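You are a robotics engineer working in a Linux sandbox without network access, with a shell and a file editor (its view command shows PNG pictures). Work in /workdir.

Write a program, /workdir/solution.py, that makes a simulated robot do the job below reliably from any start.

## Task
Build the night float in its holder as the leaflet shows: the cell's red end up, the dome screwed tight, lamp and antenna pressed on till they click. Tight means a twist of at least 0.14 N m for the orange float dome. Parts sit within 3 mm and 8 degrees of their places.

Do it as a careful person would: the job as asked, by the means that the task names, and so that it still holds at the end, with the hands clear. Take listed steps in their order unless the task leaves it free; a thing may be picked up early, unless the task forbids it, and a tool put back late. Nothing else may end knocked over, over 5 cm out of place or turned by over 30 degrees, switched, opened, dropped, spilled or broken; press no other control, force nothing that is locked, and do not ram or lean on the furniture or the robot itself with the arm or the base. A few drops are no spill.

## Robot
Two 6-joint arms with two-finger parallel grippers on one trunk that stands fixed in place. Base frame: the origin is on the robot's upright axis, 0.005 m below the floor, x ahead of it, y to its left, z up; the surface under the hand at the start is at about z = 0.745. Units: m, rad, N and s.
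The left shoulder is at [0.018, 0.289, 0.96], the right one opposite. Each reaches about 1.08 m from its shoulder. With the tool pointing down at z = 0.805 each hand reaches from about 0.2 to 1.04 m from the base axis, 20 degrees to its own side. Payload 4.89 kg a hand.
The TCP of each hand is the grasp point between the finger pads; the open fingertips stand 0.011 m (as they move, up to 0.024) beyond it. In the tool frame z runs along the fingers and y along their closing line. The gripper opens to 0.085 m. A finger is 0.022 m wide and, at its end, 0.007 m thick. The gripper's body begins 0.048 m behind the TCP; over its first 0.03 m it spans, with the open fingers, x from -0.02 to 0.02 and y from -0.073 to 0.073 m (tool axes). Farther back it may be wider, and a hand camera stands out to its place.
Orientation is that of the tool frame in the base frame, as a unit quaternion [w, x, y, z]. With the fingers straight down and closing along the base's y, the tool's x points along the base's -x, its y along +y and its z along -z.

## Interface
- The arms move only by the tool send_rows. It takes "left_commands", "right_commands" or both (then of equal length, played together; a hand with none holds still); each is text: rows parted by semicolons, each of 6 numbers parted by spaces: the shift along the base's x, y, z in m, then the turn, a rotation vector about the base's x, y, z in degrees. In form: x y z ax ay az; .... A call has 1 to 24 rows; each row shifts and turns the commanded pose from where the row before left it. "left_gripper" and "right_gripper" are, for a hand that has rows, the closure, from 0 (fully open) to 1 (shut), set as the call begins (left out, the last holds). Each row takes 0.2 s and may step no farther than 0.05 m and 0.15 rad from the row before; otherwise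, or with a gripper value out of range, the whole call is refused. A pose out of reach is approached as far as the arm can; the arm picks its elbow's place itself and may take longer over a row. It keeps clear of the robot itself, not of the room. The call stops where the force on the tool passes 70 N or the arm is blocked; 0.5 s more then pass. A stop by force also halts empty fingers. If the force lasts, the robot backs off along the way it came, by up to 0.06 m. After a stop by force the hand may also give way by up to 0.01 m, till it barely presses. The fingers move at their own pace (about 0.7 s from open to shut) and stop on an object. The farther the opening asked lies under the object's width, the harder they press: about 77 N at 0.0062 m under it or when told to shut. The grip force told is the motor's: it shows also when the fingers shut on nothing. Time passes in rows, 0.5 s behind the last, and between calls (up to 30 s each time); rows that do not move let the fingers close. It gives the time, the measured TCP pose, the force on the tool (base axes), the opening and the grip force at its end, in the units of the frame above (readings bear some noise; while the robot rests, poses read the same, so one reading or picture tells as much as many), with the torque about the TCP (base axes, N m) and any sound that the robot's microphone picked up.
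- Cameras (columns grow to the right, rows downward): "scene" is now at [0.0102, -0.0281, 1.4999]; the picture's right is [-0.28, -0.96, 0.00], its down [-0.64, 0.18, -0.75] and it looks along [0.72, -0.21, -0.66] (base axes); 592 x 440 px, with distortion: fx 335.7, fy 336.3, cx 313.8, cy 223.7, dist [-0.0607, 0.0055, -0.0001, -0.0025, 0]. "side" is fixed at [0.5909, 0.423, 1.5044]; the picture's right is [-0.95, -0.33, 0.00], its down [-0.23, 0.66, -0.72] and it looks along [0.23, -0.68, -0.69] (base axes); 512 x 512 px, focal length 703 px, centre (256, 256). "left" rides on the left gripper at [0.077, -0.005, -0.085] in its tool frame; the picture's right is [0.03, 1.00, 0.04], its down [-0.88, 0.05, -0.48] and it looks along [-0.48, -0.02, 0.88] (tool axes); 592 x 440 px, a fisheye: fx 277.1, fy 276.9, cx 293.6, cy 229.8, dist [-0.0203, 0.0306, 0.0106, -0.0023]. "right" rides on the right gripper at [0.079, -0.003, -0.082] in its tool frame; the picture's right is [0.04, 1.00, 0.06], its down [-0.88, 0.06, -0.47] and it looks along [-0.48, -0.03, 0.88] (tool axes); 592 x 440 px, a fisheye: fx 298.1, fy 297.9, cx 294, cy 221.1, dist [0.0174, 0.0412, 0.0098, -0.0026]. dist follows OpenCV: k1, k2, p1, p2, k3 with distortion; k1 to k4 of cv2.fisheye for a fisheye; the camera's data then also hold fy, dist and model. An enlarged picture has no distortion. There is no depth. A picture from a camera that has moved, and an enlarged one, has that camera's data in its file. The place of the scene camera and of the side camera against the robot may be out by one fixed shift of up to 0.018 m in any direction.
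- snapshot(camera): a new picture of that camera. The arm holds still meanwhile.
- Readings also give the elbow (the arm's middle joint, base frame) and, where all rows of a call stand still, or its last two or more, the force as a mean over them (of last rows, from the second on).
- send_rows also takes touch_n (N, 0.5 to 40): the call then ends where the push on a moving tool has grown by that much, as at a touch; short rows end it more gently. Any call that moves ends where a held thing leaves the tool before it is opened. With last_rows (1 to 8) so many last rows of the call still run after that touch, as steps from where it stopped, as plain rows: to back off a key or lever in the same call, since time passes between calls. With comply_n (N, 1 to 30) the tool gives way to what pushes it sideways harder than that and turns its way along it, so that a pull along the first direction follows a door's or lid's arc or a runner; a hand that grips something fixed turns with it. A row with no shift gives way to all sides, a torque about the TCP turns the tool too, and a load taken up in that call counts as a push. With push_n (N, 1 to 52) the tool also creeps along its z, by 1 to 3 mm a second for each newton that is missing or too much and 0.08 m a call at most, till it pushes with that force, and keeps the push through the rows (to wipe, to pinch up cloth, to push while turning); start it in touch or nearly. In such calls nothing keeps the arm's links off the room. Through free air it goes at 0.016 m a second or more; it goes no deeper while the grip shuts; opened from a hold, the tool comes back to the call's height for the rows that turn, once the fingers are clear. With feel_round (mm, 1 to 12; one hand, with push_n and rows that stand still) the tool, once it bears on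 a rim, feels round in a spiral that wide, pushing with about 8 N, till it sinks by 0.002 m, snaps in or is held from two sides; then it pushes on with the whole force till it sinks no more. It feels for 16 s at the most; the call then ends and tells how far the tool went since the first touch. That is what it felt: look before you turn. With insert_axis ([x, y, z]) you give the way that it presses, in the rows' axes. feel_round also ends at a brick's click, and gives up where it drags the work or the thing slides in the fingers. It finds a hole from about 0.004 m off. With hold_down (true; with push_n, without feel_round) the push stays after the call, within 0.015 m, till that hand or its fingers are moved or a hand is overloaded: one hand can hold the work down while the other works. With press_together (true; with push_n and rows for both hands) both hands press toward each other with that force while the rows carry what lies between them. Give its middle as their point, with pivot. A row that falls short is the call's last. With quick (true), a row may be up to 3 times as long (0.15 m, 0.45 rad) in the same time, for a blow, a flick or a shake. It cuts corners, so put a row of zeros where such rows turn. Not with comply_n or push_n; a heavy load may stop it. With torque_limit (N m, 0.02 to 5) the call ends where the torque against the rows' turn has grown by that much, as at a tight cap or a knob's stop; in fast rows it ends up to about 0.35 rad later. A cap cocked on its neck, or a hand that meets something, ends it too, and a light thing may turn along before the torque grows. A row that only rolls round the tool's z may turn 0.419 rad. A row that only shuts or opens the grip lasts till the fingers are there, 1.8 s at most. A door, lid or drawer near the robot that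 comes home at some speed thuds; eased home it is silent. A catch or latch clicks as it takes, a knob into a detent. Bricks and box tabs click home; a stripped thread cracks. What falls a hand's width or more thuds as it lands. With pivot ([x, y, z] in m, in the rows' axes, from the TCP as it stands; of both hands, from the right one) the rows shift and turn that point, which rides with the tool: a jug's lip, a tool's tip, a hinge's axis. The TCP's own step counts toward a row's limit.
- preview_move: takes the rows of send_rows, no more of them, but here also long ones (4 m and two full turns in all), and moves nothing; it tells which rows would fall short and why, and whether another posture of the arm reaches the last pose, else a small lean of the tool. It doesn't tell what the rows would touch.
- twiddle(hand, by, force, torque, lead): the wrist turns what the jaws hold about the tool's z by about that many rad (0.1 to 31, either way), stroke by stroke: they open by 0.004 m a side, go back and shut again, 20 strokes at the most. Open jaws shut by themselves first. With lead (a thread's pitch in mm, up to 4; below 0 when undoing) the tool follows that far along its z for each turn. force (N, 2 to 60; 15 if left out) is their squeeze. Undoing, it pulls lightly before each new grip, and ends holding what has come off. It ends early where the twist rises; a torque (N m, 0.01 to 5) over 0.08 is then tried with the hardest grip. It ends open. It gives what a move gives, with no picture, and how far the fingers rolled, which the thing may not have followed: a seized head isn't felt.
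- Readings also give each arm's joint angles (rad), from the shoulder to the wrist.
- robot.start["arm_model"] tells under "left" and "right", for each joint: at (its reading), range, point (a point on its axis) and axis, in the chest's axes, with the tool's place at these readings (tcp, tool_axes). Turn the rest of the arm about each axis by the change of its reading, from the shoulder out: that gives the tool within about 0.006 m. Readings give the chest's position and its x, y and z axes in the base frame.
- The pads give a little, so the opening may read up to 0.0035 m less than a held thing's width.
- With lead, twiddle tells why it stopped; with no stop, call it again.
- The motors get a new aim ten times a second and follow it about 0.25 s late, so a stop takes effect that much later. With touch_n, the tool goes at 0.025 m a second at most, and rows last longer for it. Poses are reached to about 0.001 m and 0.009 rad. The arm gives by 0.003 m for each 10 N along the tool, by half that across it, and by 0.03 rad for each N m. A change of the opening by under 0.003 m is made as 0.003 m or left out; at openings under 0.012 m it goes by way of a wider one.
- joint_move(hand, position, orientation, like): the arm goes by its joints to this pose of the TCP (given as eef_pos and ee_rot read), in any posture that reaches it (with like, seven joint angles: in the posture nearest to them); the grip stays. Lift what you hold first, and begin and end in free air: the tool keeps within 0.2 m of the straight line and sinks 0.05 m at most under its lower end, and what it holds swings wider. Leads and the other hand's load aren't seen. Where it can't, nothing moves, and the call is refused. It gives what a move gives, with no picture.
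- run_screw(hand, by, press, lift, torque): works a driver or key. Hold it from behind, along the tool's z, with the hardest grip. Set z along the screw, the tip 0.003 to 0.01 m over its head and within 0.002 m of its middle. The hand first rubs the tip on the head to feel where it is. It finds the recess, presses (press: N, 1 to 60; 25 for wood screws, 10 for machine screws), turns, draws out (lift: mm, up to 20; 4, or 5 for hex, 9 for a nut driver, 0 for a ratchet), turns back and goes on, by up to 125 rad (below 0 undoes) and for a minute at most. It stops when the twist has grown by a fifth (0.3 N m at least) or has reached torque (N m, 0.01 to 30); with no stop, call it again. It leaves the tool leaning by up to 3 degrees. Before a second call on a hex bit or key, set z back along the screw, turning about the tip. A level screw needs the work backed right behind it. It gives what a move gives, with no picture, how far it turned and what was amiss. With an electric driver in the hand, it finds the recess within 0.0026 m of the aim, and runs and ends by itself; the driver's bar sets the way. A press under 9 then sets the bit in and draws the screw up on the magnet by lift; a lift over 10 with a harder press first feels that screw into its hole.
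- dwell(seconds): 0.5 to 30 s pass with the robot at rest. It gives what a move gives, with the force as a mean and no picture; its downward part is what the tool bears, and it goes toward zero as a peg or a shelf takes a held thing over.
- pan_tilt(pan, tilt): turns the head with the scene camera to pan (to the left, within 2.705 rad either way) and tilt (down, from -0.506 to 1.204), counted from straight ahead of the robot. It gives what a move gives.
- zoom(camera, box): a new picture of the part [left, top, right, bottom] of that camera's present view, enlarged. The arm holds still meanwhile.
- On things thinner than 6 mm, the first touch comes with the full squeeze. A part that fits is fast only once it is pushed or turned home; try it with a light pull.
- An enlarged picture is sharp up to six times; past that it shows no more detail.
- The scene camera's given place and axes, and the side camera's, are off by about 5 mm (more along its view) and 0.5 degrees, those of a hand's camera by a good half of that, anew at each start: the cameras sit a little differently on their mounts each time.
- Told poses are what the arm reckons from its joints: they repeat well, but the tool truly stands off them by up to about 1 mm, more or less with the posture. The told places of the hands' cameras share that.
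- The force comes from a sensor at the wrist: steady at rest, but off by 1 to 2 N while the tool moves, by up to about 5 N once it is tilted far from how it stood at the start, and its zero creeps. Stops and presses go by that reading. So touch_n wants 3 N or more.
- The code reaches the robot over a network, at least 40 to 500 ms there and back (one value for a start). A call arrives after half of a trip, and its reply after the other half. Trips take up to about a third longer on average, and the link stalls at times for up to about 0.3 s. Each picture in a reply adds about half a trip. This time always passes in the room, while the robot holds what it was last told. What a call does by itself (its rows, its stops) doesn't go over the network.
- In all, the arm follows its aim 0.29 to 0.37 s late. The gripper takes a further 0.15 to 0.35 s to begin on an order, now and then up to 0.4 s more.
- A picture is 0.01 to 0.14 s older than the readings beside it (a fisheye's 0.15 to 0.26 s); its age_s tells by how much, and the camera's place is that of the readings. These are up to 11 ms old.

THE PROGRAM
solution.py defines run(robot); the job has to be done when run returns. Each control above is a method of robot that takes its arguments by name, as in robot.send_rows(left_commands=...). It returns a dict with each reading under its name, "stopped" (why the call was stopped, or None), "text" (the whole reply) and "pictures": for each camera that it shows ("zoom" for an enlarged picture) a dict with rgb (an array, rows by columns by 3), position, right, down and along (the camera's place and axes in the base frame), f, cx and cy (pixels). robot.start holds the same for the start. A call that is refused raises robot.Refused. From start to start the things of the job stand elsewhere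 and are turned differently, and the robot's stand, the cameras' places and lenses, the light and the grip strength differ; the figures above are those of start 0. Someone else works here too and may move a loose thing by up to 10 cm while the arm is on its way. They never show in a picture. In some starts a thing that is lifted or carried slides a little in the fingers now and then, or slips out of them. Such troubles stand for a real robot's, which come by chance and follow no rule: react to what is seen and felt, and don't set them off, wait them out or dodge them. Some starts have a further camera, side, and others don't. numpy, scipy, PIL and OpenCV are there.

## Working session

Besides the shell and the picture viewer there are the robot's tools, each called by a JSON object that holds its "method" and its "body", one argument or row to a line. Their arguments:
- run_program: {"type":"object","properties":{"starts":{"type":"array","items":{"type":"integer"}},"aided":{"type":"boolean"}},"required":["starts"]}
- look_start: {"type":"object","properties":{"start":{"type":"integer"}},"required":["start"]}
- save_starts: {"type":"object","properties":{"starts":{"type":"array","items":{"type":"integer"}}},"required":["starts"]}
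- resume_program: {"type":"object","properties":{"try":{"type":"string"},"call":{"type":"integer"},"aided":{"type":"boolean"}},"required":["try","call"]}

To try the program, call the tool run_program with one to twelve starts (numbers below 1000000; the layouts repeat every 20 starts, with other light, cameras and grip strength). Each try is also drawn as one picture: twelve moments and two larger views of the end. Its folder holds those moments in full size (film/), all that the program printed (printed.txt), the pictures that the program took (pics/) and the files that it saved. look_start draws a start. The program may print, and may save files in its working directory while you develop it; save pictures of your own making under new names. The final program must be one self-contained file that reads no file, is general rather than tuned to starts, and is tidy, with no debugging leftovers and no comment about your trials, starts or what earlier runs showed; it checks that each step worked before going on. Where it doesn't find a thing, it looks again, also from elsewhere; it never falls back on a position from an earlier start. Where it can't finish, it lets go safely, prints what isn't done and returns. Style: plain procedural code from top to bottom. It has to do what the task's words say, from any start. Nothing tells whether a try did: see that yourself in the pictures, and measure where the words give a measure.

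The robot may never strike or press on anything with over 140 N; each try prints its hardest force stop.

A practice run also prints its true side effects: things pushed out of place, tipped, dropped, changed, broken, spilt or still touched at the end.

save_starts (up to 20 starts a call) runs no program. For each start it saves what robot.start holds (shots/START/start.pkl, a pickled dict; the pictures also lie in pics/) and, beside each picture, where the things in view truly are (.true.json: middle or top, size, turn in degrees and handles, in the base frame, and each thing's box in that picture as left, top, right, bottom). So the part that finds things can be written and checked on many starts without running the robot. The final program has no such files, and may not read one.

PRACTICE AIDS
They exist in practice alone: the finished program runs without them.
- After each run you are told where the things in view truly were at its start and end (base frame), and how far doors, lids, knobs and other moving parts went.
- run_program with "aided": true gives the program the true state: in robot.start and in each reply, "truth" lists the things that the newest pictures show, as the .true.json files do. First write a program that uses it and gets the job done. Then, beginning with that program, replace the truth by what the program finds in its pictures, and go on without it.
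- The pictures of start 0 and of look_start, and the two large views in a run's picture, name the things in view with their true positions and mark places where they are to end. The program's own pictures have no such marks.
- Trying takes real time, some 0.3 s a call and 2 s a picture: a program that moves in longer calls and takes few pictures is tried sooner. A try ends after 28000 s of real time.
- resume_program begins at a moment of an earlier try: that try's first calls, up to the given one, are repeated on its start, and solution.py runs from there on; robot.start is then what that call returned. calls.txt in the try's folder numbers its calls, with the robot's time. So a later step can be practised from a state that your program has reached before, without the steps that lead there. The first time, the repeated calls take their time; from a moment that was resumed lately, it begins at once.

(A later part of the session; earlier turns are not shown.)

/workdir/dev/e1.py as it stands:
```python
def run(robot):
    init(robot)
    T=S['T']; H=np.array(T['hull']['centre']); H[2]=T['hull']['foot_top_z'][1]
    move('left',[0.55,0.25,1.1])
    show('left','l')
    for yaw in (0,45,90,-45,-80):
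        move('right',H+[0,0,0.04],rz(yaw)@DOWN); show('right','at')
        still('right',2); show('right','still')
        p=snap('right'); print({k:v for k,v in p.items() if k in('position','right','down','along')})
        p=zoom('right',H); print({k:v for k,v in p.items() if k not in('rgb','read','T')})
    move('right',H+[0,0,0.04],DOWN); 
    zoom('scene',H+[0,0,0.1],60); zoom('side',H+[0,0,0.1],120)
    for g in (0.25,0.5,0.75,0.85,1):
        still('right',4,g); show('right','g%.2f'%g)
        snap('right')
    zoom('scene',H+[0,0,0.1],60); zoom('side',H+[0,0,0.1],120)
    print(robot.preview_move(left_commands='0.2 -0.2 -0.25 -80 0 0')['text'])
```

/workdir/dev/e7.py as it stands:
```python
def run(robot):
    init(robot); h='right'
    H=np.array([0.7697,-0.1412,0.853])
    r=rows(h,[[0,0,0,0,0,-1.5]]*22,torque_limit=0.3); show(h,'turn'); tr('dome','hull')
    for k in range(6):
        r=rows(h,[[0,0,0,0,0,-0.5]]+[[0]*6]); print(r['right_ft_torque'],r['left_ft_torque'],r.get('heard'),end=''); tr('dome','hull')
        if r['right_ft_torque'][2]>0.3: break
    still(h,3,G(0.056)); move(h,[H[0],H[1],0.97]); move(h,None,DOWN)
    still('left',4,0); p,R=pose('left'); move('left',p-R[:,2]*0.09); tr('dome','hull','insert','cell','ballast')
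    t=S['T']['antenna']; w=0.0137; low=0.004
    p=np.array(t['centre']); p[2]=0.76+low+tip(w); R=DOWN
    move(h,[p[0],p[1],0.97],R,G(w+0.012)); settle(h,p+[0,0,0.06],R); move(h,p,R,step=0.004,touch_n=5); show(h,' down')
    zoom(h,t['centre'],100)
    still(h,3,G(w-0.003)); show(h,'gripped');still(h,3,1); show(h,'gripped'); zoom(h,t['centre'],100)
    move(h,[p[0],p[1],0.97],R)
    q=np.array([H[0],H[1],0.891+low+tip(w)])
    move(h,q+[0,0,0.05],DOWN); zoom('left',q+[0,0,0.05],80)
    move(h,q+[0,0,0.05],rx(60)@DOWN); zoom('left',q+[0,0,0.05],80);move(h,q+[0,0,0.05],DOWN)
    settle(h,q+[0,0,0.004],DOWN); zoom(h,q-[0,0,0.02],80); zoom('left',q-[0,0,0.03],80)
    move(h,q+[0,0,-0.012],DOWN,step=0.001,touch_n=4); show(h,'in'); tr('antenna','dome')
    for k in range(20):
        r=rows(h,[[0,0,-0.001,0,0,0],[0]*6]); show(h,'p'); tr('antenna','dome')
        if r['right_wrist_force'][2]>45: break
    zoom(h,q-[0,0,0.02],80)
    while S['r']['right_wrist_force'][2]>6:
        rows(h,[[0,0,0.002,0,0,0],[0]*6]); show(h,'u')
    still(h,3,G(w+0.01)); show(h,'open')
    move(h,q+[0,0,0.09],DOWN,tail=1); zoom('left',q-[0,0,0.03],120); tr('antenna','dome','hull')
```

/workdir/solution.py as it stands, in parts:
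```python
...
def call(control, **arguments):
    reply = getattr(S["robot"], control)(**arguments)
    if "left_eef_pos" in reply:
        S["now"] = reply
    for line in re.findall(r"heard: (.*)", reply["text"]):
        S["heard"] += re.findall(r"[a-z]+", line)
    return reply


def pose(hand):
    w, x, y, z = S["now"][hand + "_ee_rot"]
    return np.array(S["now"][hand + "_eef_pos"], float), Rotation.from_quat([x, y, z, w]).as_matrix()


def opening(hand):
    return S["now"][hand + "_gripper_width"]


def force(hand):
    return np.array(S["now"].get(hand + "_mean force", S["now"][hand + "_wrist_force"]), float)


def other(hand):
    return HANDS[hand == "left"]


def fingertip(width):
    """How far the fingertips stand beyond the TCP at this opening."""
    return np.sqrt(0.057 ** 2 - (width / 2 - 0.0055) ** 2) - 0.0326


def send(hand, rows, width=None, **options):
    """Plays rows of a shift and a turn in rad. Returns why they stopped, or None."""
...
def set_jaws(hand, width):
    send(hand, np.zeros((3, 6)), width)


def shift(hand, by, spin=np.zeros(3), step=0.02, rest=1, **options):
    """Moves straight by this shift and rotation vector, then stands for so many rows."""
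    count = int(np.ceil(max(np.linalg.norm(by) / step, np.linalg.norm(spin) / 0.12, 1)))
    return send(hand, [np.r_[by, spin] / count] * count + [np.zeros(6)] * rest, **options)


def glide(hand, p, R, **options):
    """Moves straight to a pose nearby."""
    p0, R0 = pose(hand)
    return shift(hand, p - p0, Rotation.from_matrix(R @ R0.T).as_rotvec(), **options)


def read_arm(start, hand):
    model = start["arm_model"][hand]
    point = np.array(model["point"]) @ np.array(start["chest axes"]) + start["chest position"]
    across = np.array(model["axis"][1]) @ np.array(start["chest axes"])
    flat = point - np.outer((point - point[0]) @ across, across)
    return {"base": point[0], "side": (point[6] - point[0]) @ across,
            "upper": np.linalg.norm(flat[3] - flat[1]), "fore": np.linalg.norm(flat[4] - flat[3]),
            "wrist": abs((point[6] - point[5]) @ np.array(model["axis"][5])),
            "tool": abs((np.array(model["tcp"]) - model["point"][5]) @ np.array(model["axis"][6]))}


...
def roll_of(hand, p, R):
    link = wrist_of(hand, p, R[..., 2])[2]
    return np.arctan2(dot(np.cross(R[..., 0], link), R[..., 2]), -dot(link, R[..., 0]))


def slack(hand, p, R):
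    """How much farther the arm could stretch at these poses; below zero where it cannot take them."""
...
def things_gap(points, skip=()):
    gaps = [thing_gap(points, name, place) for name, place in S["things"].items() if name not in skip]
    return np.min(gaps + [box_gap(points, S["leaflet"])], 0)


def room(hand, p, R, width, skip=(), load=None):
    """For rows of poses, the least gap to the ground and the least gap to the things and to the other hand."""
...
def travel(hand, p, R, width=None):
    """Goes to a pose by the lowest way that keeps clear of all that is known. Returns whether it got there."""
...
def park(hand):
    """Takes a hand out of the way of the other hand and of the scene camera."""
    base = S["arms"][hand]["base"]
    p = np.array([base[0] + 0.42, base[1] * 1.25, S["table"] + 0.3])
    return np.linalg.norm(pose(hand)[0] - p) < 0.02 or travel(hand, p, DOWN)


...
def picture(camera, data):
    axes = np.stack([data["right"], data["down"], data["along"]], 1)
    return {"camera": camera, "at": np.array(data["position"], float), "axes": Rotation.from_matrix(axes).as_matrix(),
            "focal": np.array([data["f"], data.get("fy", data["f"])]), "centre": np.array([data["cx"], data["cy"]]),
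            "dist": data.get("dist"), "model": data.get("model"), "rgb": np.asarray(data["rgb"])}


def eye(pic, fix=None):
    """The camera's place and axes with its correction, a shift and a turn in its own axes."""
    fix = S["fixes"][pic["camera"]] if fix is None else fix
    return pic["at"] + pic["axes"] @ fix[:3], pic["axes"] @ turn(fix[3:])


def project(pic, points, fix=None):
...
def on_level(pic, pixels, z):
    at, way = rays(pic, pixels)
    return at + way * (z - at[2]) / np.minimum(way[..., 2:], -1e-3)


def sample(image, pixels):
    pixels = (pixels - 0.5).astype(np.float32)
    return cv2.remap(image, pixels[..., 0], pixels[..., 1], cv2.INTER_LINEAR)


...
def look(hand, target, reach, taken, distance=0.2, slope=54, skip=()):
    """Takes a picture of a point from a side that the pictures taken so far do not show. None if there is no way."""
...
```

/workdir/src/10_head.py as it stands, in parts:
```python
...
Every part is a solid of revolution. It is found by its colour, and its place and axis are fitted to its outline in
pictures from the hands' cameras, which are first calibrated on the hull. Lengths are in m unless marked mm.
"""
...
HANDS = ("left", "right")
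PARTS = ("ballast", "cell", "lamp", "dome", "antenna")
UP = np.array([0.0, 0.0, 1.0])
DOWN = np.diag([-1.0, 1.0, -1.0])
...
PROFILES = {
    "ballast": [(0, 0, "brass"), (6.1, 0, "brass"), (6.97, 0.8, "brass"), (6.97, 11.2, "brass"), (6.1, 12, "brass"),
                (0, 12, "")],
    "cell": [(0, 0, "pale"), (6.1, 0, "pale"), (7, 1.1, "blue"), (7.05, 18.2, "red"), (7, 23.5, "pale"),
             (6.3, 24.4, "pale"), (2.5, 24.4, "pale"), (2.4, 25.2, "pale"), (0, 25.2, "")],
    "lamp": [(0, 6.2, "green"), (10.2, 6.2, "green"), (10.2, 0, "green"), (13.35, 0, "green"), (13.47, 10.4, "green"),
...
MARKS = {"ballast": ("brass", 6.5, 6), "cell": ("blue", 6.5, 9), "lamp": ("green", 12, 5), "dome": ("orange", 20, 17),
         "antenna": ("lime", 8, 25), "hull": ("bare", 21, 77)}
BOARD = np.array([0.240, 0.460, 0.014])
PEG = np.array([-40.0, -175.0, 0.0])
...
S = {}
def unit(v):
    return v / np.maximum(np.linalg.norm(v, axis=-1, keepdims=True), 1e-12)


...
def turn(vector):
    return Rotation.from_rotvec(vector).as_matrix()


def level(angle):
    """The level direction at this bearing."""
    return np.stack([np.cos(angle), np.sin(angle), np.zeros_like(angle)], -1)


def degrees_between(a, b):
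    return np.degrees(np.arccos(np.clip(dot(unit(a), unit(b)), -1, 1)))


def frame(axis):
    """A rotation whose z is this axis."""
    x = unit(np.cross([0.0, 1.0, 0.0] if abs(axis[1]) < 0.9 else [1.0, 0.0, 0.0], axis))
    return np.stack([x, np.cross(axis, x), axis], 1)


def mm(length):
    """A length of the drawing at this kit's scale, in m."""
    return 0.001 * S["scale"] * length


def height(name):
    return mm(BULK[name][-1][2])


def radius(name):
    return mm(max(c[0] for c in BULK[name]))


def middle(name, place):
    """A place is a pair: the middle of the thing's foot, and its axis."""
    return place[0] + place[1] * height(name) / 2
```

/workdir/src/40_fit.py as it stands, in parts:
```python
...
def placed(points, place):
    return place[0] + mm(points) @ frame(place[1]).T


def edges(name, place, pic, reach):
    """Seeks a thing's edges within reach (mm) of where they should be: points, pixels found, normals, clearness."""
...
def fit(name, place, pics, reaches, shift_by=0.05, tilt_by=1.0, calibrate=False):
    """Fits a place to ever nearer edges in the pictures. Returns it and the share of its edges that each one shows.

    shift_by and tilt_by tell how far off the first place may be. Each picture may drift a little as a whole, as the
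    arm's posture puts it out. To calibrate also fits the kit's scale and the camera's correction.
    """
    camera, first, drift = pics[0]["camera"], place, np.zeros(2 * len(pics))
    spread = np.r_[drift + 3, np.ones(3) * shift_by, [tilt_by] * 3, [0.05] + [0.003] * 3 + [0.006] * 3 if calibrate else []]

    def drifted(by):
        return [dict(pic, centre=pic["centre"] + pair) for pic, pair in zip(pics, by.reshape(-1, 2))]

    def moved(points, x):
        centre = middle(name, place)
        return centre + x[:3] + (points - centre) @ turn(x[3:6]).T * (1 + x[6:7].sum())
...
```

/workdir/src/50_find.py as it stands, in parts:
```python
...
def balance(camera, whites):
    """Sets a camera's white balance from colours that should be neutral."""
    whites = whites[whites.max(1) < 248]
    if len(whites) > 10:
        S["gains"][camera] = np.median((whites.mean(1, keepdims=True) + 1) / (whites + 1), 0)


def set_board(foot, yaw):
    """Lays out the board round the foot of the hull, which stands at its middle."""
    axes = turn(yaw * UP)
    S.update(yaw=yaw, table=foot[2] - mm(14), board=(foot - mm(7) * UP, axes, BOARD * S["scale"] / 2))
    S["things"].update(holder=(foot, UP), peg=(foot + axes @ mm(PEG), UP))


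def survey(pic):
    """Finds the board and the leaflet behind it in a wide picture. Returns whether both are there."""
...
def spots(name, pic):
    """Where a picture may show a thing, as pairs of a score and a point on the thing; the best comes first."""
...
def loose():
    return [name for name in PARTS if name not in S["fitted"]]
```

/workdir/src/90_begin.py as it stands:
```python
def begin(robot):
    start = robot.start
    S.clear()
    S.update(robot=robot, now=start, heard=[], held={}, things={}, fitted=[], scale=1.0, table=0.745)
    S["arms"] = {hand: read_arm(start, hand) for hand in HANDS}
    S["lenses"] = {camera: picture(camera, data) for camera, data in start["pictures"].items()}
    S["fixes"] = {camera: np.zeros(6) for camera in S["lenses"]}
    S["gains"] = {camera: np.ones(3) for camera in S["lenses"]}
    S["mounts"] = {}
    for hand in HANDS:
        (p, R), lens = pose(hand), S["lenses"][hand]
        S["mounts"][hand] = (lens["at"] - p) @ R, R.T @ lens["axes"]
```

```bash
cd /workdir && python3 - <<'E'
s=open('/workdir/src/10_head.py').read()
s=s.replace('''BOARD = np''','''# Where each part is gripped, in mm: radius, foot and top of its straight wall, and the least length to hold of it.
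WAISTS = {"ballast": (7, 0.8, 11.2, 4.5), "cell": (7, 1, 23.5, 7), "lamp": (13.4, 0, 10.4, 5), "dome": (22, 0, 14, 6),
          "antenna": (6.5, 0, 13.7, 6)}
# How each part goes on, in mm: how far the fingers stay above its foot, and the heights of that foot on the hull where
# it hangs free, where it meets the rim, where it is surely in, and where it is home.
SEATS = {"ballast": (5, 97, 89.4, 86.2, 50), "cell": (13, 97, 89.4, 78.5, 62), "lamp": (2.7, 97, 89.4, 86.5, 83.2),
         "dome": (5, 110, 94.2, 82.6, 76), "antenna": (3.5, 133, 125.2, 121.5, 116.1)}
BOARD = np''')
s=s.replace('''S = {}

''','''S = {}


class Stuck(Exception):
    """The job cannot go on."""

''')
open('/workdir/src/10_head.py','w').write(s)
s=open('/workdir/src/40_fit.py').read()
s=s.replace("camera, first, drift = pics[0][\"camera\"], place, np.zeros(2 * len(pics))","camera, first, drift = pics[0][\"camera\"], place, np.ravel([pic.get(\"drift\", (0.0, 0.0)) for pic in pics])")
open('/workdir/src/40_fit.py','w').write(s)
s=open('/workdir/src/90_begin.py').read()
s=s.replace("fitted=[], scale","fitted=[], measured=set(), false=[], calibrated=[], seat=None,\n             scale")
open('/workdir/src/90_begin.py','w').write(s)
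E
cat >> src/50_find.py <<'E'


def notice(pics, names):
    """Notes where the pictures show these parts, unless that is where they have been measured."""
    for name in names:
        found = [(score, point, pic) for pic in pics for score, point in spots(name, pic)
                 if all(n != name or np.linalg.norm(point - p) > 0.02 for n, p in S["false"])]
        if not found:
            continue
        score, point, pic = max(found, key=lambda spot: spot[0])
        if name in S["measured"]:
            off = np.cross(middle(name, S["things"][name]) - point, unit(point - eye(pic)[0]))
            if np.linalg.norm(off) < height(name) / 2 + 0.005:
                continue
        if score > (0.45 if name in S["things"] else 0.2):
            S["things"][name] = (point - mm(MARKS[name][2]) * UP, UP)
            S["measured"].discard(name)


def forget(name):
    S["things"].pop(name, None)
    S["measured"].discard(name)


def on_board(x, y):
    return S["things"]["holder"][0] + S["board"][1] @ [x, y, 0]


def find_kit():
    """Turns the head over the table till it sees the board. Returns that picture."""
    for pan in (-0.05, 0.5, -0.6):
        call("pan_tilt", pan=pan, tilt=0.78)
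        lens = S["lenses"]["scene"] = picture("scene", call("snapshot", camera="scene")["pictures"]["scene"])
        pic = zoom("scene", on_level(lens, lens["centre"], S["table"]), 0.55)
        colours = pic["rgb"].reshape(-1, 3)
        for camera in S["gains"]:
            balance(camera, colours[colours.min(1) > np.percentile(colours.min(1), 80)])
        if survey(pic):
            S["things"]["hull"] = S["things"]["holder"]
            return pic
    raise Stuck("the kit's board was not found")


def search(name):
    """Looks for a part with the head's camera, then with the hands' cameras from behind and from the sides."""
    for hand in HANDS:
        park(hand)
    forget(name)
    notice([zoom("scene", on_board(0.02, y), 0.2) for y in (-0.16, 0.16)], loose())
    for x, y in ((0.08, 0.1), (0.08, -0.1), (0.04, 0.28), (0.04, -0.28), (-0.1, 0.15), (-0.1, -0.15)):
        if name not in S["things"]:
            hand = HANDS[y < 0]
            park(other(hand))
            pic = look(hand, on_board(x, y), 0.18, [S["lenses"]["scene"]], distance=0.3, slope=60, skip=PARTS)
            notice([pic] if pic else [], loose())
    for x, y in ((-0.25, 0.18), (-0.25, -0.18), (0, 0.42), (0, -0.42)):
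        if name not in S["things"]:
            for hand in HANDS:
                park(hand)
            notice([zoom("scene", on_board(x, y), 0.2)], [name])
    return name in S["things"]


def meet(sights, point):
    """The point nearest to these sight lines; on a single line, the one at the height of the given point."""
    across = [np.eye(3) - np.outer(unit(far - at), unit(far - at)) for at, far in sights] + [0.01 * np.outer(UP, UP)]
    return np.linalg.solve(sum(across), sum(m @ p for m, p in zip(across, [at for at, _ in sights] + [point])))


def free_spots(hand):
    """Points of the board with room about them, the best first."""
    points = np.array([on_board(x, y) for x in np.arange(-0.08, 0.07, 0.035) for y in np.arange(-0.175, 0.18, 0.035)])
    far = np.linalg.norm(points - S["arms"][hand]["base"], axis=1) + np.linalg.norm(points - on_board(0, 0), axis=1)
    return points[np.argsort(0.1 * far - np.minimum(things_gap(points), 0.075))]


def touch_board(hand):
    """Feels how much higher the board is than the cameras put it."""
    for point in free_spots(hand)[:4]:
        hover = point + (fingertip(0.02) + 0.06) * UP
        if not travel(hand, hover, DOWN, 0.02):
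            continue
        touched = shift(hand, -0.075 * UP, step=0.004, touch_n=3)
        rise = pose(hand)[0][2] - fingertip(opening(hand)) - point[2]
        glide(hand, hover, DOWN)
        if touched and abs(rise) < 0.0105:
            return rise
    raise Stuck("the board was not felt where the cameras show it")


def calibrate(hand):
    """Looks at the hull from all round and fits its place, the scale and this camera's correction to the pictures."""
    park(other(hand))
    neck, pics, seen = S["things"]["hull"][0] + mm(77) * UP, [], []
    for distance, slope in ((0.24, 60), (0.18, 56), (0.16, 56), (0.18, 70), (0.22, 50), (0.22, 64)):
        pic = look(hand, neck, 0.045 if pics else 0.075, pics, distance, slope, ("hull",)) if len(pics) < 4 else None
        for point in [point for _, point in spots("hull", pic) if np.linalg.norm(point - neck) < 0.06] + [neck] if pic else []:
            place, shown = fit("hull", (point - mm(77) * UP, UP), [pic], (12, 9, 6, 4, 3, 2, 1), (0.05, 0.05, 0.002), 0.001)
            if shown[0] > 0.35:
                pics.append(pic)
                seen.append((eye(pic)[0], place[0] + mm(77) * UP))
                neck = meet(seen, neck)
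                break
    if len(pics) < 3:
        raise Stuck("the hull was not found in its holder")
    place = (np.r_[neck[:2], S["things"]["holder"][0][2]] if S["calibrated"] else neck - mm(77) * UP), UP
    aimed = [dict(pic, drift=project(pic, far) - project(pic, place[0] + mm(77) * UP)) for pic, (_, far) in zip(pics, seen)]
    known = (0.05, 0.05, 0.0001) if S["calibrated"] else 0.05
    place = fit("hull", place, aimed, (3, 2, 1, 1), known, 0.02 if S["fitted"] else 0.001, True)[0]
    ring = placed(15 * level(np.arange(24) * np.pi / 12) + 83 * UP, place)
    if "lamp" not in S["fitted"]:
        balance(hand, np.concatenate([sample(pic["rgb"], project(pic, ring)[None])[0] for pic in pics]))
    S["things"]["hull"] = place
    S["calibrated"].append(hand)
    return pics


def take_stock():
    """Finds the board, the leaflet and the hull, and ties the cameras to them and to a touch on the board."""
    for hand in HANDS:
        park(hand)
    wide = find_kit()
    pics = calibrate("right")
    for felt in (False, True):
        foot = S["things"]["hull"][0]
        if felt:
            S["things"]["hull"] = fit("hull", (foot, UP), pics, (1,), 0.05, 0.001, True)[0]
            rise = touch_board("right")
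            S["fixes"]["right"][:3] += rise * UP @ pics[0]["axes"]
            S["things"]["hull"] = fit("hull", (foot + rise * UP, UP), pics, (3, 2, 1), (0.05, 0.05, 1e-6), 0.001, True)[0]
            foot = S["things"]["hull"][0]
        set_board(foot, S["yaw"])
        survey(wide)
        S["fixes"]["scene"][:3] += (foot - S["things"]["holder"][0]) @ wide["axes"]
        survey(wide)
        set_board(foot, S["yaw"])
        if not felt:
            park("right")
            notice([zoom("scene", on_board(0.02, y), 0.2) for y in (-0.16, 0.16)], PARTS)


def lowest(name, axis):
    """How far a part's lowest point is above the middle of its foot."""
    return min(mm(z * axis[2] - r * np.hypot(*axis[:2])) for r, z, _ in PROFILES[name])


def recognise(name, point, pics):
    """The place of a part near a point, whichever way it lies, and the share of its edges that each picture shows."""
    def rough(axis):
        return fit(name, (point - mm(MARKS[name][2]) * axis, axis), pics, (7, 5, 3))

    def fine(result):
        return fit(name, result[0], pics, (3, 2, 1, 1))

    def badness(result):
        return -result[1].mean()

    best = fine(rough(UP))
    if best[1].min() < 0.8:
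        axes = [np.sin(t) * level(b) + np.cos(t) * UP for t in np.radians((45, 90, 135)) for b in np.arange(8) * np.pi / 4]
        best = min([best] + [fine(r) for r in sorted(map(rough, axes + [-UP]), key=badness)[:4]], key=badness)
    (foot, axis), shown = best
    if name == "ballast" and axis[2] < 0:
        foot, axis = foot + height(name) * axis, -axis
    for ground in (S["table"], S["table"] + mm(14)):
        if degrees_between(axis, UP) < 0.08 / height(name) and abs(foot[2] - ground) < 0.0025:
            foot, axis = np.r_[middle(name, (foot, axis))[:2], ground], UP
    return (foot, axis), shown


def locate(name, hand):
    """Measures a part from two sides or more. A part that is not where it was thought to be is forgotten."""
    foot, axis = S["things"][name]
    point, taken, pics, sights = foot + mm(MARKS[name][2]) * axis, [], [], []
    for _ in range(5):
        pic = look(hand, point, 0.045 if pics else 0.07, taken[-3:], skip=(name,))
        if pic is None or len(taken) - len(pics) > 1:
            break
        taken.append(pic)
        found = [p for _, p in spots(name, pic) if np.linalg.norm(p - point) < 0.06]
        if not found:
            continue
        pics.append(pic)
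        sights.append((eye(pic)[0], found[0]))
        point = meet(sights[-2:], found[0])
        if len(pics) > 1:
            place, shown = recognise(name, point, pics[-3:])
            if np.sort(shown)[-2] > (0.7 if len(taken) < 3 else 0.55):
                S["things"][name] = place
                S["measured"].add(name)
                return True
    S["false"].append((name, foot + mm(MARKS[name][2]) * axis))
    forget(name)
    return False


E
cat > src/60_handle.py <<'E'
# ---------------------------------------------------------------- picking up and putting down

def girth(name):
    return 2 * mm(WAISTS[name][0])


def grip_of(name, held):
    """For a part's place in the tool frame: how much of its wall the pads hold, and their height over its foot (mm)."""
    tip = fingertip(girth(name))
    wall = held[0] + np.outer(mm(np.arange(*WAISTS[name][1:3], 0.25)), held[1])
    covered = (np.abs(wall[:, 0]) < 0.01) & (np.abs(wall[:, 2] - tip + 0.0185) < 0.018)
    corners = np.array([(x, 0, tip - z) for x in (-0.011, 0.011) for z in (0, 0.037)])
    return covered.sum() / 4, ((corners - held[0]) @ held[1]).min() / mm(1)


def grips(name, leans, rises):
    """Ways to hold a part, as its place in the tool frame, each with a cost."""
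    found = []
    for lean in np.radians(leans):
        axis = np.array([np.sin(lean), 0, -np.cos(lean)])
        for rise in rises:
            for aside in (0, -0.003, 0.003, -0.005, 0.005, -0.009, 0.009):
                foot = fingertip(girth(name)) * UP - (mm(rise) + 0.011 * abs(axis[0])) * axis + aside * frame(axis)[:, 0]
                held = grip_of(name, (foot, axis))[0]
                inside = grip_of(name, (foot + 0.002 * UP, axis))[0] and abs(aside * axis[2]) < 0.0055
                if held >= WAISTS[name][3] and inside:
                    cost = abs(lean) + (lean != 0) + 150 * abs(aside + 0.009 * axis[0]) - 0.1 * min(held, 10)
                    found.append((cost, (foot, axis)))
    return sorted(found, key=lambda grip: grip[0])


def poses_for(held, place, tilt=0.0):
    """The tool's poses, all round the axis of a place, that put a held part there, tilted about the closing line."""
    round_about = turn(np.radians(np.arange(0, 360, 10))[:, None] * UP)
    R = frame(place[1]) @ round_about @ turn([0, tilt, 0]) @ frame(held[1]).T
    return place[0] - R @ held[0], R


def way_up(R):
    """The steepest way in which the fingers slide off a part."""
    return unit(UP - R[..., 1] * R[..., 2:, 1])


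def best_pose(hand, p, R, widths, skip, lift=0.06):
    """Of these poses the one that is best to come down to, as a cost and the pose. None if none will do."""
    cost = 0.1 * np.abs(roll_of(hand, p, R) - roll_of(hand, *pose(hand))) + np.where(np.abs(R[:, 2, 1]) > 0.6, np.inf, 0)
    for up, width in [(0, w) for w in widths] + [(lift * t, widths[-1]) for t in (0.25, 0.6, 1)]:
        q = p + up * way_up(R)
        cost[slack(hand, q, R) < 0.002] = np.inf
        i = np.flatnonzero(np.isfinite(cost))
        if not len(i):
            return None
        ground, things = room(hand, q[i], R[i], width, skip)
        cost[i] += np.where((ground < 0.0008) | (things < 0.0015), np.inf, 25 * np.clip(0.012 - things, 0, 1))
    i = cost.argmin()
    return (cost[i], p[i], R[i]) if np.isfinite(cost[i]) else None


def seat_place(z):
    foot, axis = S["things"]["hull"]
    return foot + mm(z) * axis, axis


def delivery(hand, name, held):
    """The best pose to put a held part on the hull."""
    length, rise = grip_of(name, held)
    if length < WAISTS[name][3] - 2 or rise < 0.6 * SEATS[name][0]:
        return None
    return best_pose(hand, *poses_for(held, seat_place(SEATS[name][2] + 1)), (girth(name), girth(name) + 0.012), (name,), 0.04)


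def resting(hand, name, held, tilts):
    """The best pose to put a held part down on the board, at the first of these tilts that can be had."""
    for tilt in np.radians(tilts):
        drop = 0.0005 - lowest(name, np.array([np.sin(tilt), 0, np.cos(tilt)]))
        for point in free_spots(hand)[:6]:
            best = best_pose(hand, *poses_for(held, (point + drop * UP, UP), tilt), (girth(name), girth(name) + 0.014), (name,))
            if best:
                return best
    return None


def plan_grasp(hand, name, choices, goal):
    """The best of these grips that can be taken and with which the goal can be reached: pose and opening, or None."""
    best = None
    for cost, held in choices:
        if best and best[0] < cost:
            break
        for spare, penalty in ((0.016, 0), (0.008, 0.5)):
            found = best_pose(hand, *poses_for(held, S["things"][name]), (girth(name), girth(name) + spare), (name,))
            if found and (not best or cost + penalty + found[0] < best[0]) and goal(held):
                best = cost + penalty + found[0], found[1], found[2], girth(name) + spare
    return best and best[1:]


def holds(hand, name):
    return abs(opening(hand) - girth(name) + 0.0005) < 0.003


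def squeeze(hand, name):
    set_jaws(hand, girth(name) - (0.006 if name == "dome" else 0.009))


def pick(hand, name, p, R, width):
    """Checks from above that the part is still there, and takes it. Returns whether it is in the hand."""
    place, lift = S["things"][name], 0.06 * way_up(R)
    if not travel(hand, p + lift, R, width):
        return False
    pic = zoom(hand, middle(name, place), 0.06)
    notice([pic], [n for n in loose() if n != name])
    seen, shown = fit(name, place, [pic], (2, 1.5, 1), (0.001, 0.001, 0.0002), 0.0001)
    p = p + seen[0] - place[0]
    if shown[0] < 0.35 or room(hand, p[None], R[None], width, (name,))[1][0] < 0:
        S["measured"].discard(name)
        notice([zoom(hand, middle(name, place), 0.15)], [name])
        return False
    blocked = glide(hand, p, R, step=0.005, touch_n=5)
    if blocked and np.linalg.norm(pose(hand)[0] - p) > 0.0025:
        S["measured"].clear()
        glide(hand, p + lift, R)
        return False
    squeeze(hand, name)
    p, R = pose(hand)
    if not holds(hand, name):
        set_jaws(hand, width)
        shift(hand, lift)
        S["measured"].discard(name)
        return False
    forget(name)
    S["held"][hand] = name, ((seen[0] - p) @ R * [1, 0, 1], unit(seen[1] @ R * [1, 0, 1]))
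    shift(hand, lift, step=0.015)
    return True


def held_place(hand):
    (p, R), (foot, axis) = pose(hand), S["held"][hand][1]
    return p + R @ foot, R @ axis


def check_grip(hand):
    """Measures how the part sits in the fingers. Returns how far it has slid, or None if it cannot be made out."""
    name, place, (p, R) = S["held"][hand][0], held_place(hand), pose(hand)
    pic = zoom(hand, middle(name, place), 0.04)
    seen, shown = fit(name, place, [pic], (3, 2, 1, 1), 0.002, 0.05)
    slid = np.linalg.norm(seen[0] - place[0])
    return slid


def release(hand, up=0.06):
    name = S["held"].pop(hand)[0]
    set_jaws(hand, girth(name) + 0.012)
    shift(hand, up * way_up(pose(hand)[1]))


def put_down(hand, tilts):
    name, held = S["held"][hand]
    best = resting(hand, name, held, tilts)
    if best and travel(hand, best[1] + 0.06 * UP, best[2]):
        glide(hand, best[1] - 0.003 * UP, best[2], step=0.004, touch_n=3)
    elif holds(hand, name):
        return False
    S["things"][name] = held_place(hand)
    release(hand)
    return True


def choose_hand(name):
    def far(hand):
        return np.linalg.norm((S["things"][name][0] - S["arms"][hand]["base"])[:2])
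    return "right" if far("right") < max(0.84, far("left")) else "left"


def fetch(name, attempt):
    """Finds a part and takes it in a grip in which it can be fitted. Returns the hand that holds it, or None."""
    if name not in S["things"] and not search(name):
        S["false"].clear()
        return None
    hand = choose_hand(name)
    park(other(hand))
    if hand not in S["calibrated"]:
        calibrate(hand)
    if S["seat"] != hand:
        inspect(hand)
    for near in [n for n in loose() if n != name and n in S["things"] and n not in S["measured"]]:
        if np.linalg.norm(S["things"][near][0] - S["things"][name][0]) < radius(name) + radius(near) + 0.045:
            locate(near, hand)
    if not locate(name, hand):
        return None
    grasp = plan_grasp(hand, name, grips(name, np.arange(-90, 91, 15), [SEATS[name][0]]), lambda held: delivery(hand, name, held))
    if grasp:
        return hand if pick(hand, name, *grasp) else None
    return None


E
cat > src/70_build.py <<'E'
# ---------------------------------------------------------------- building

def inspect(hand, name=None):
    """Measures the hull from two sides, and a part on it. Returns how far (mm) that stands above its home, or None."""
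    top = ([n for n in PARTS[2:] if n in S["fitted"] or n == name] or ["hull"])[-1]
    aim = {"hull": 80, "lamp": 84, "dome": 95, "antenna": 120}[top]
    stack, pics = ["hull"] + list(PARTS[2:]), []
    for _ in range(2):
        pic = look(hand, seat_place(aim)[0], mm(aim - 45) * 0.8, pics, distance=0.11 + mm(aim) * 0.7, slope=54, skip=stack)
        pics += [pic] if pic else []
    if not pics:
        raise Stuck("the hull cannot be looked at")
    hull, shown = fit("hull", S["things"]["hull"], pics, (4, 3, 2, 1, 1), 0.003, 0.02)
    if shown.max() < 0.3:
        raise Stuck("the hull is no longer in its holder")
    S["things"]["hull"], S["seat"] = hull, hand
    if top == "hull":
        return None
    place, shown = fit(top, seat_place(SEATS[top][4]), pics, (6, 4, 3, 2, 1, 1), 0.01, 0.1)
    if shown.max() < 0.5:
        return None
    S["things"][top] = place
    return (place[0] - hull[0]) @ hull[1] / mm(1) - SEATS[top][4]


def depth(hand):
    """The height of the held part's foot on the hull, in mm."""
    foot, axis = S["things"]["hull"]
    return (held_place(hand)[0] - foot) @ axis / mm(1)


def offer(hand):
    """Brings the held part over the hull and lowers it into its seat. Returns whether it went in."""
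    name, held = S["held"][hand]
    _, free, rim, inside, home = SEATS[name]
    best = delivery(hand, name, held)
    if not best:
        return False
    R, axis = best[2], S["things"]["hull"][1]
    p = seat_place(free)[0] - R @ held[0]
    if not travel(hand, p + 0.02 * UP, R):
        return False
    glide(hand, p, R)
    if not holds(hand, name):
        return False
    check_grip(hand)
    goal = inside if name in PARTS[:2] else home - 2
    glide(hand, p - mm(free - goal) * axis, R, step=0.0015, touch_n=3)
    return depth(hand) < inside + 1


def push(hand, zero):
    return (force(hand) - zero)[2]


def press(hand, zero):
    """Presses the held part straight down till it clicks, and eases off again."""
    start = pose(hand)[0]
    for _ in range(40):
        if "snap" in S["heard"] and push(hand, zero) > 8 or push(hand, zero) > 56:
            break
        shift(hand, np.r_[0.7 * (start - pose(hand)[0])[:2], -0.002])
    for _ in range(40):
        if push(hand, zero) < 2.5:
            break
        shift(hand, np.r_[0.7 * (start - pose(hand)[0])[:2], min(0.005, push(hand, zero) / 2400)])


def hold_hull(hand):
    """Grips the hull from the side, under its shoulder. Returns the bearing of the hand from the hull."""
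    park(other(hand))
    lean = np.radians(75)
    axis = np.array([np.sin(lean), 0, -np.cos(lean)])
    p, R = poses_for((0.008 * UP - mm(61) * axis, axis), S["things"]["holder"])
    gap = np.min([np.minimum(*room(hand, p - back * R[:, :, 2], R, 0.07, ("hull", "lamp", "dome"))) for back in (0, 0.04, 0.07)], 0)
    reach = np.min([slack(hand, p - back * R[:, :, 2], R) for back in (0, 0.07)], 0)
    cost = degrees_between(-R[:, :, 2] * [1, 1, 0], level(np.radians(115))) / 30 + 200 * np.clip(0.012 - gap, 0, 1)
    for i in [i for i in np.argsort(cost) if gap[i] > 0.003 and reach[i] > 0.003][:4]:
        if travel(hand, p[i] - 0.07 * R[i, :, 2], R[i], 0.07):
            if glide(hand, p[i], R[i], step=0.005, touch_n=6):
                glide(hand, p[i] - 0.07 * R[i, :, 2], R[i])
                continue
            glide(hand, p[i], R[i])
            set_jaws(hand, mm(44) - 0.006)
            if abs(opening(hand) - mm(43)) < 0.003:
                return np.arctan2(-R[i, 1, 2], -R[i, 0, 2])
            let_hull_go(hand)
    raise Stuck("the hull cannot be held")


def let_hull_go(hand):
    set_jaws(hand, 0.07)
    shift(hand, -0.07 * pose(hand)[1][:, 2])
    park(hand)


def screw(hand):
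    """Screws the dome down in strokes while the other hand holds the hull. Returns whether it came tight."""
    bearing = hold_hull(other(hand))
    R = turn((bearing + np.radians(44)) * UP) @ DOWN
    wide, tight = girth("dome") + 0.009, False
    foot = S["things"]["holder"][0] + mm(76) * UP
    p = foot + (mm(9) + fingertip(girth("dome"))) * UP
    if travel(hand, p + 0.06 * UP, R, wide) and not glide(hand, p, R, step=0.005, touch_n=5):
        for _ in range(16):
            glide(hand, p, R)
            squeeze(hand, "dome")
            if not holds(hand, "dome"):
                break
            zero = S["now"][hand + "_ft_torque"][2]
            if tight:
                tight = send(hand, [np.r_[np.zeros(5), np.radians(-1.5)]] * 48, torque_limit=0.26)
                for _ in range(8 if tight else 0):
                    if S["now"][hand + "_ft_torque"][2] - zero > 0.26:
                        break
                    shift(hand, np.zeros(3), np.radians(-0.6) * UP)
                if S["now"][hand + "_ft_torque"][2] - zero > 0.26:
                    break
            else:
                tight = send(hand, [np.r_[np.zeros(5), np.radians(-4)]] * 22, push_n=4, torque_limit=0.08)
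            set_jaws(hand, wide)
            glide(hand, p, R)
        set_jaws(hand, wide)
    shift(hand, 0.08 * UP)
    park(hand)
    let_hull_go(other(hand))
    return tight


def install(name):
    for attempt in range(6):
        hand = fetch(name, attempt)
        if not hand:
            continue
        S["heard"].clear()
        zero = force(hand)
        if not offer(hand):
            raise Stuck("offer")
        if name in ("lamp", "antenna"):
            press(hand, zero)
        release(hand)
        if name == "dome":
            S["things"][name] = seat_place(81)
            screw("right")
            hand = "right"
        if name in PARTS[2:]:
            S["things"][name] = seat_place(SEATS[name][4])
        inspect(hand, name)
        S["fitted"].append(name)
        return
    raise Stuck("the %s could not be fitted" % name)


E
cat > src/95_run.py <<'E'
def run(robot):
    begin(robot)
    S["board"] = (np.array([0.75, 0, 0.7]), np.eye(3), np.array([0.3, 0.5, 0.16]))
    S["leaflet"] = (np.array([1.2, 0, 0.8]), np.eye(3), np.array([0.38, 0.6, 0.2]))
    try:
        take_stock()
        S["seat"] = "right"
        for name in PARTS:
            install(name)
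    except Stuck as reason:
        print("Not done: %s. Still to be fitted: %s." % (reason, ", ".join(loose())))
    for hand in HANDS:
        park(hand)
E
cat > dev/hook.py <<'E'

# ======== development hooks
import pickle as _pk, time as _tm, traceback as _tb
np.set_printoptions(precision=1,suppress=True,linewidth=170)
_T={}; _N=[0]; _P=[]; _OV=[]; _D=[0]
def _log(*a): print('%4d %5.0f %s'%(_N[0],S['now']['clock'],' '*_D[0]),*a)
def _tru(r):
    for t in r.get('truth') or []:
        if 'starter' not in t['name']: _T[{'insert':'lamp'}.get(t['name'].split()[-1],t['name'].split()[-1])]=t
_call=call
def call(control,**a):
    _N[0]+=1; r=_call(control,**a); _tru(r)
    if r.get('stopped') or 'heard:' in r['text']:
        h='left' if 'left_commands' in a else 'right'
        _log('!',control,str(r.get('stopped'))[:90],re.findall(r'heard: (.*)',r['text']),np.array(r[h+'_eef_pos'])*1000,r[h+'_wrist_force'],r[h+'_ft_torque'][2],r[h+'_gripper_width'])
    return r
_zoom=zoom
def zoom(camera,point,reach):
    p=_zoom(camera,point,reach); p['id']=_N[0]
    q=dict(p); q['rgb']=cv2.imencode('.jpg',np.clip(p['rgb'],0,255).astype(np.uint8)[:,:,::-1],[1,96,cv2.IMWRITE_JPEG_SAMPLING_FACTOR,cv2.IMWRITE_JPEG_SAMPLING_FACTOR_444])[1]
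    q['S']=_pk.loads(_pk.dumps({k:(v if k!='now' else {a:b for a,b in v.items() if a not in('pictures','text','arm_model','truth')}) for k,v in S.items() if k not in('robot','lenses')})); q['T']=dict(_T); q['why']=[f.name for f in _tb.extract_stack()[:-1] if f.name not in('w','look')][-1]
    _P.append(q); return p
def _fmt(v):
    if isinstance(v,np.ndarray): return str(v*1000) if v.shape==(3,) else 'R(z %s x %s)'%(v[:,2],v[:,0]) if v.shape==(3,3) else str(v)
    if isinstance(v,(tuple,list)): return '('+', '.join(_fmt(x) for x in v[:4])+')'
    if isinstance(v,dict): return 'pic'
    if isinstance(v,float): return '%.4g'%v
    return '' if callable(v) else str(v)[:40]
def _desc(name,pl):
    t=_T.get(name); s='mid %s tilt %.1f'%(middle(name,pl)*1000,degrees_between(pl[1],UP))
    return s+(' | err %s true tilt %s'%((middle(name,pl)-t['centre'])*1000,t['tilt']) if t else '')
def _over(name,pl,pics):
    for p in pics:
        im=np.clip(p['rgb'],0,255).astype(np.uint8); pts,found,nrm,w=edges(name,pl,p,1.2)
        for a,c in zip(project(p,placed(pts,pl)),w): cv2.circle(im,tuple(int(v*16) for v in a-.5),26,(0,255,255) if c>.5 else (255,0,255),-1,cv2.LINE_AA,4)
        im=cv2.resize(im,(300,300),interpolation=cv2.INTER_AREA); cv2.putText(im,'%d %s'%(p['id'],name),(3,14),0,.5,(255,255,0)); cv2.imwrite('o%04d_%s.jpg'%(p['id'],name),im[:,:,::-1])
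_fit=fit
def fit(name,place,pics,*a,**k):
    r=_fit(name,place,pics,*a,**k); who=_tb.extract_stack()[-2].name
    if who not in('rough','fine','<listcomp>','<genexpr>') and not (who=='calibrate' and len(pics)==1):
        _log('fit',who,name,[round(float(v),2) for v in r[1]],'moved',(r[0][0]-place[0])*1000,'%.1f deg'%degrees_between(r[0][1],place[1]),_desc(name,r[0])); _over(name,r[0],pics)
    return r
_rec=recognise
def recognise(name,point,pics):
    t=_tm.process_time(); r=_rec(name,point,pics); _log('recognise',name,[round(float(v),2) for v in r[1]],_desc(name,r[0]),'%.1fs'%(_tm.process_time()-t)); _over(name,r[0],pics); return r
def _wrap(n,quiet=False):
    f=globals()[n]
    def w(*a,**k):
        _D[0]+=1; t=_tm.process_time()
        try: r=f(*a,**k)
        finally: _D[0]-=1
        if not quiet or not r: _log(n,*[_fmt(x) for x in a[:2]],'->',_fmt(r),'%.1fs'%(_tm.process_time()-t))
        return r
    globals()[n]=w
for _n in 'search touch_board locate plan_grasp pick check_grip put_down inspect depth offer press hold_hull screw install'.split():
    if _n in globals(): _wrap(_n)
for _n in ('travel','look'): _wrap(_n,True)
_run=run
def run(robot):
    _tru(robot.start)
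    try: _run(robot)
    finally:
        _log('end scale %.3f'%S['scale']); _pk.dump(_P,open('pics.pkl','wb'))
E
cat > build.sh <<'E'
#!/bin/bash
cd /workdir; cat src/*.py "$@" > solution.py; python3 -m py_compile solution.py && wc -l solution.py
E
chmod +x build.sh; ./build.sh dev/hook.py
```

```text
1305 solution.py
```

{"method": "run_program", "body": {
  "starts": [3],
  "aided": true
}}

```text
start 3: the program ran to its end; ended at 555 s after 261 calls; force stops 0; side effects: none; picture: runs/014_start3/film.png
truly, at the start (base frame, m): brass ballast middle [0.757, 0.006, 0.763], turned -144.0 degrees; blue cell middle [0.788, 0.048, 0.769], turned -64.0 degrees; green lamp insert middle [0.737, -0.186, 0.766], turned 166.0 degrees; orange float dome middle [0.683, -0.28, 0.781], turned 42.0 degrees; lime antenna middle [0.751, -0.23, 0.784], turned 77.0 degrees; black float hull middle [0.72, -0.067, 0.801], turned -73.0 degrees
truly, at the end (base frame, m): brass ballast middle [0.72, -0.068, 0.812], turned -118.0 degrees; blue cell middle [0.721, -0.068, 0.83], turned -81.0 degrees; green lamp insert middle [0.72, -0.068, 0.849], turned 161.0 degrees; orange float dome middle [0.72, -0.067, 0.855], turned 41.0 degrees; lime antenna middle [0.72, -0.067, 0.897], turned 88.0 degrees; line spool middle [0.459, -0.724, 0.752], turned -88.0 degrees; orange carton middle [0.655, -0.763, 0.753], turned -32.0 degrees; card box left front ear middle [0.43, -0.852, 0.745], turned to 0.0 degrees (shut 90.0, open 0.0); card box left side middle [0.509, -0.855, 0.745], turned to 0.0 degrees (shut 90.0, open 0.0)
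truly, parts that move: card box left front ear turns from 90 (shut) to 0 (open) degrees: 0 at the start, 0 to 0 on the way, 0 at the end; card box left side turns from 90 (shut) to 0 (open) degrees: 0 at the start, 0 to 0 on the way, 0 at the end
 in row 21 (right hand): the force on the tool changed by as much as was asked; the [] [720.6 -67.8 865.1] [-0.3, -0.1, 1.2] -0.01 0.042
 143   256    depth right -> 81.86 0.0s
 143   256   offer right -> True 0.1s
 150   276    hold_hull left -> 1.571 0.0s
 215   469    ! send_rows stopped in row 8 (right hand): the torque grew by the amount asked; the commanded pose is  [] [720.9 -67.6 861.8] [1.0, -0.1, 0.9] -0.13 0.0428
 220   480    ! send_rows stopped in row 13 (right hand): the torque grew by the amount asked; the commanded pose is [] [720.8 -67.4 861.3] [0.3, 0.4, 0.5] -0.13 0.0424
 232   504   screw right -> stopped in row 13 (right hand): the torq 0.5s
 236   511    fit inspect hull [0.73, 0.88] moved [ 0.2 -1.   0. ] 0.2 deg mid [720.9 -68.  801.3] tilt 0.4 | err [ 0.9 -1.   0.3] true tilt 0
 236   511    fit inspect dome [0.93, 0.96] moved [-0.  -0.3  1.1] 0.3 deg mid [720.7 -68.2 856.4] tilt 0.1 | err [ 0.7 -0.2  1.4] true tilt 0
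 236   511   inspect right dome -> 1.166 0.5s
 236   511  install dome -> None 1.6s
 240   518    recognise antenna [0.85, 0.99] mid [ 751.7 -230.5  783.7] tilt 0.0 | err [ 0.7 -0.5 -0.3] true tilt 0 0.1s
 240   518   locate antenna right -> True 0.3s
 240   518   plan_grasp right antenna -> ([ 751.7 -230.5  784.9], R(z [ 0.  0. -1.] x [-0.9 -0.5  0. ]), 0.02854) 0.0s
 242   520    fit pick antenna [0.98] moved [ 0.1 -0.   0. ] 0.0 deg mid [ 751.8 -230.5  783.7] tilt 0.0 | err [ 0.8 -0.5 -0.3] true tilt 0
 245   528   pick right antenna -> True 0.1s
 248   532     fit check_grip antenna [0.71] moved [ 0. -0. -0.] 0.4 deg mid [720.1 -68.  913.2] tilt 0.5 | err [1.1 0.  0.2] true tilt 0
 248   532    check_grip right -> 5.377e-05 0.1s
 249   535    ! send_rows stopped in row 14 (right hand): the force on the tool changed by as much as was asked; the [] [719.5 -68.5 899.7] [0.5, -0.7, 0.9] 0.0 0.0128
 249   535    depth right -> 117.8 0.0s
 249   535   offer right -> True 0.1s
 252   539    ! send_rows None ['snap'] [719.8 -68.1 898. ] [0.3, -0.9, 10.0] 0.0 0.0128
 254   541   press right [ 200. -600. -200.] -> None 0.0s
 260   550    fit inspect hull [0.68, 0.79] moved [-0.4  0.3 -1.2] 0.2 deg mid [720.5 -67.6 800.1] tilt 0.4 | err [ 0.5 -0.6 -0.9] true tilt 0
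 260   550    fit inspect antenna [0.95, 0.95] moved [ 0.3 -0.1  1.6] 0.2 deg mid [720.2 -67.4 897.1] tilt 0.4 | err [ 0.2 -0.4  0.1] true tilt 0
 260   550   inspect right antenna -> 1.619 0.4s
 260   550  install antenna -> None 1.0s
 261   555  end scale 0.965
```

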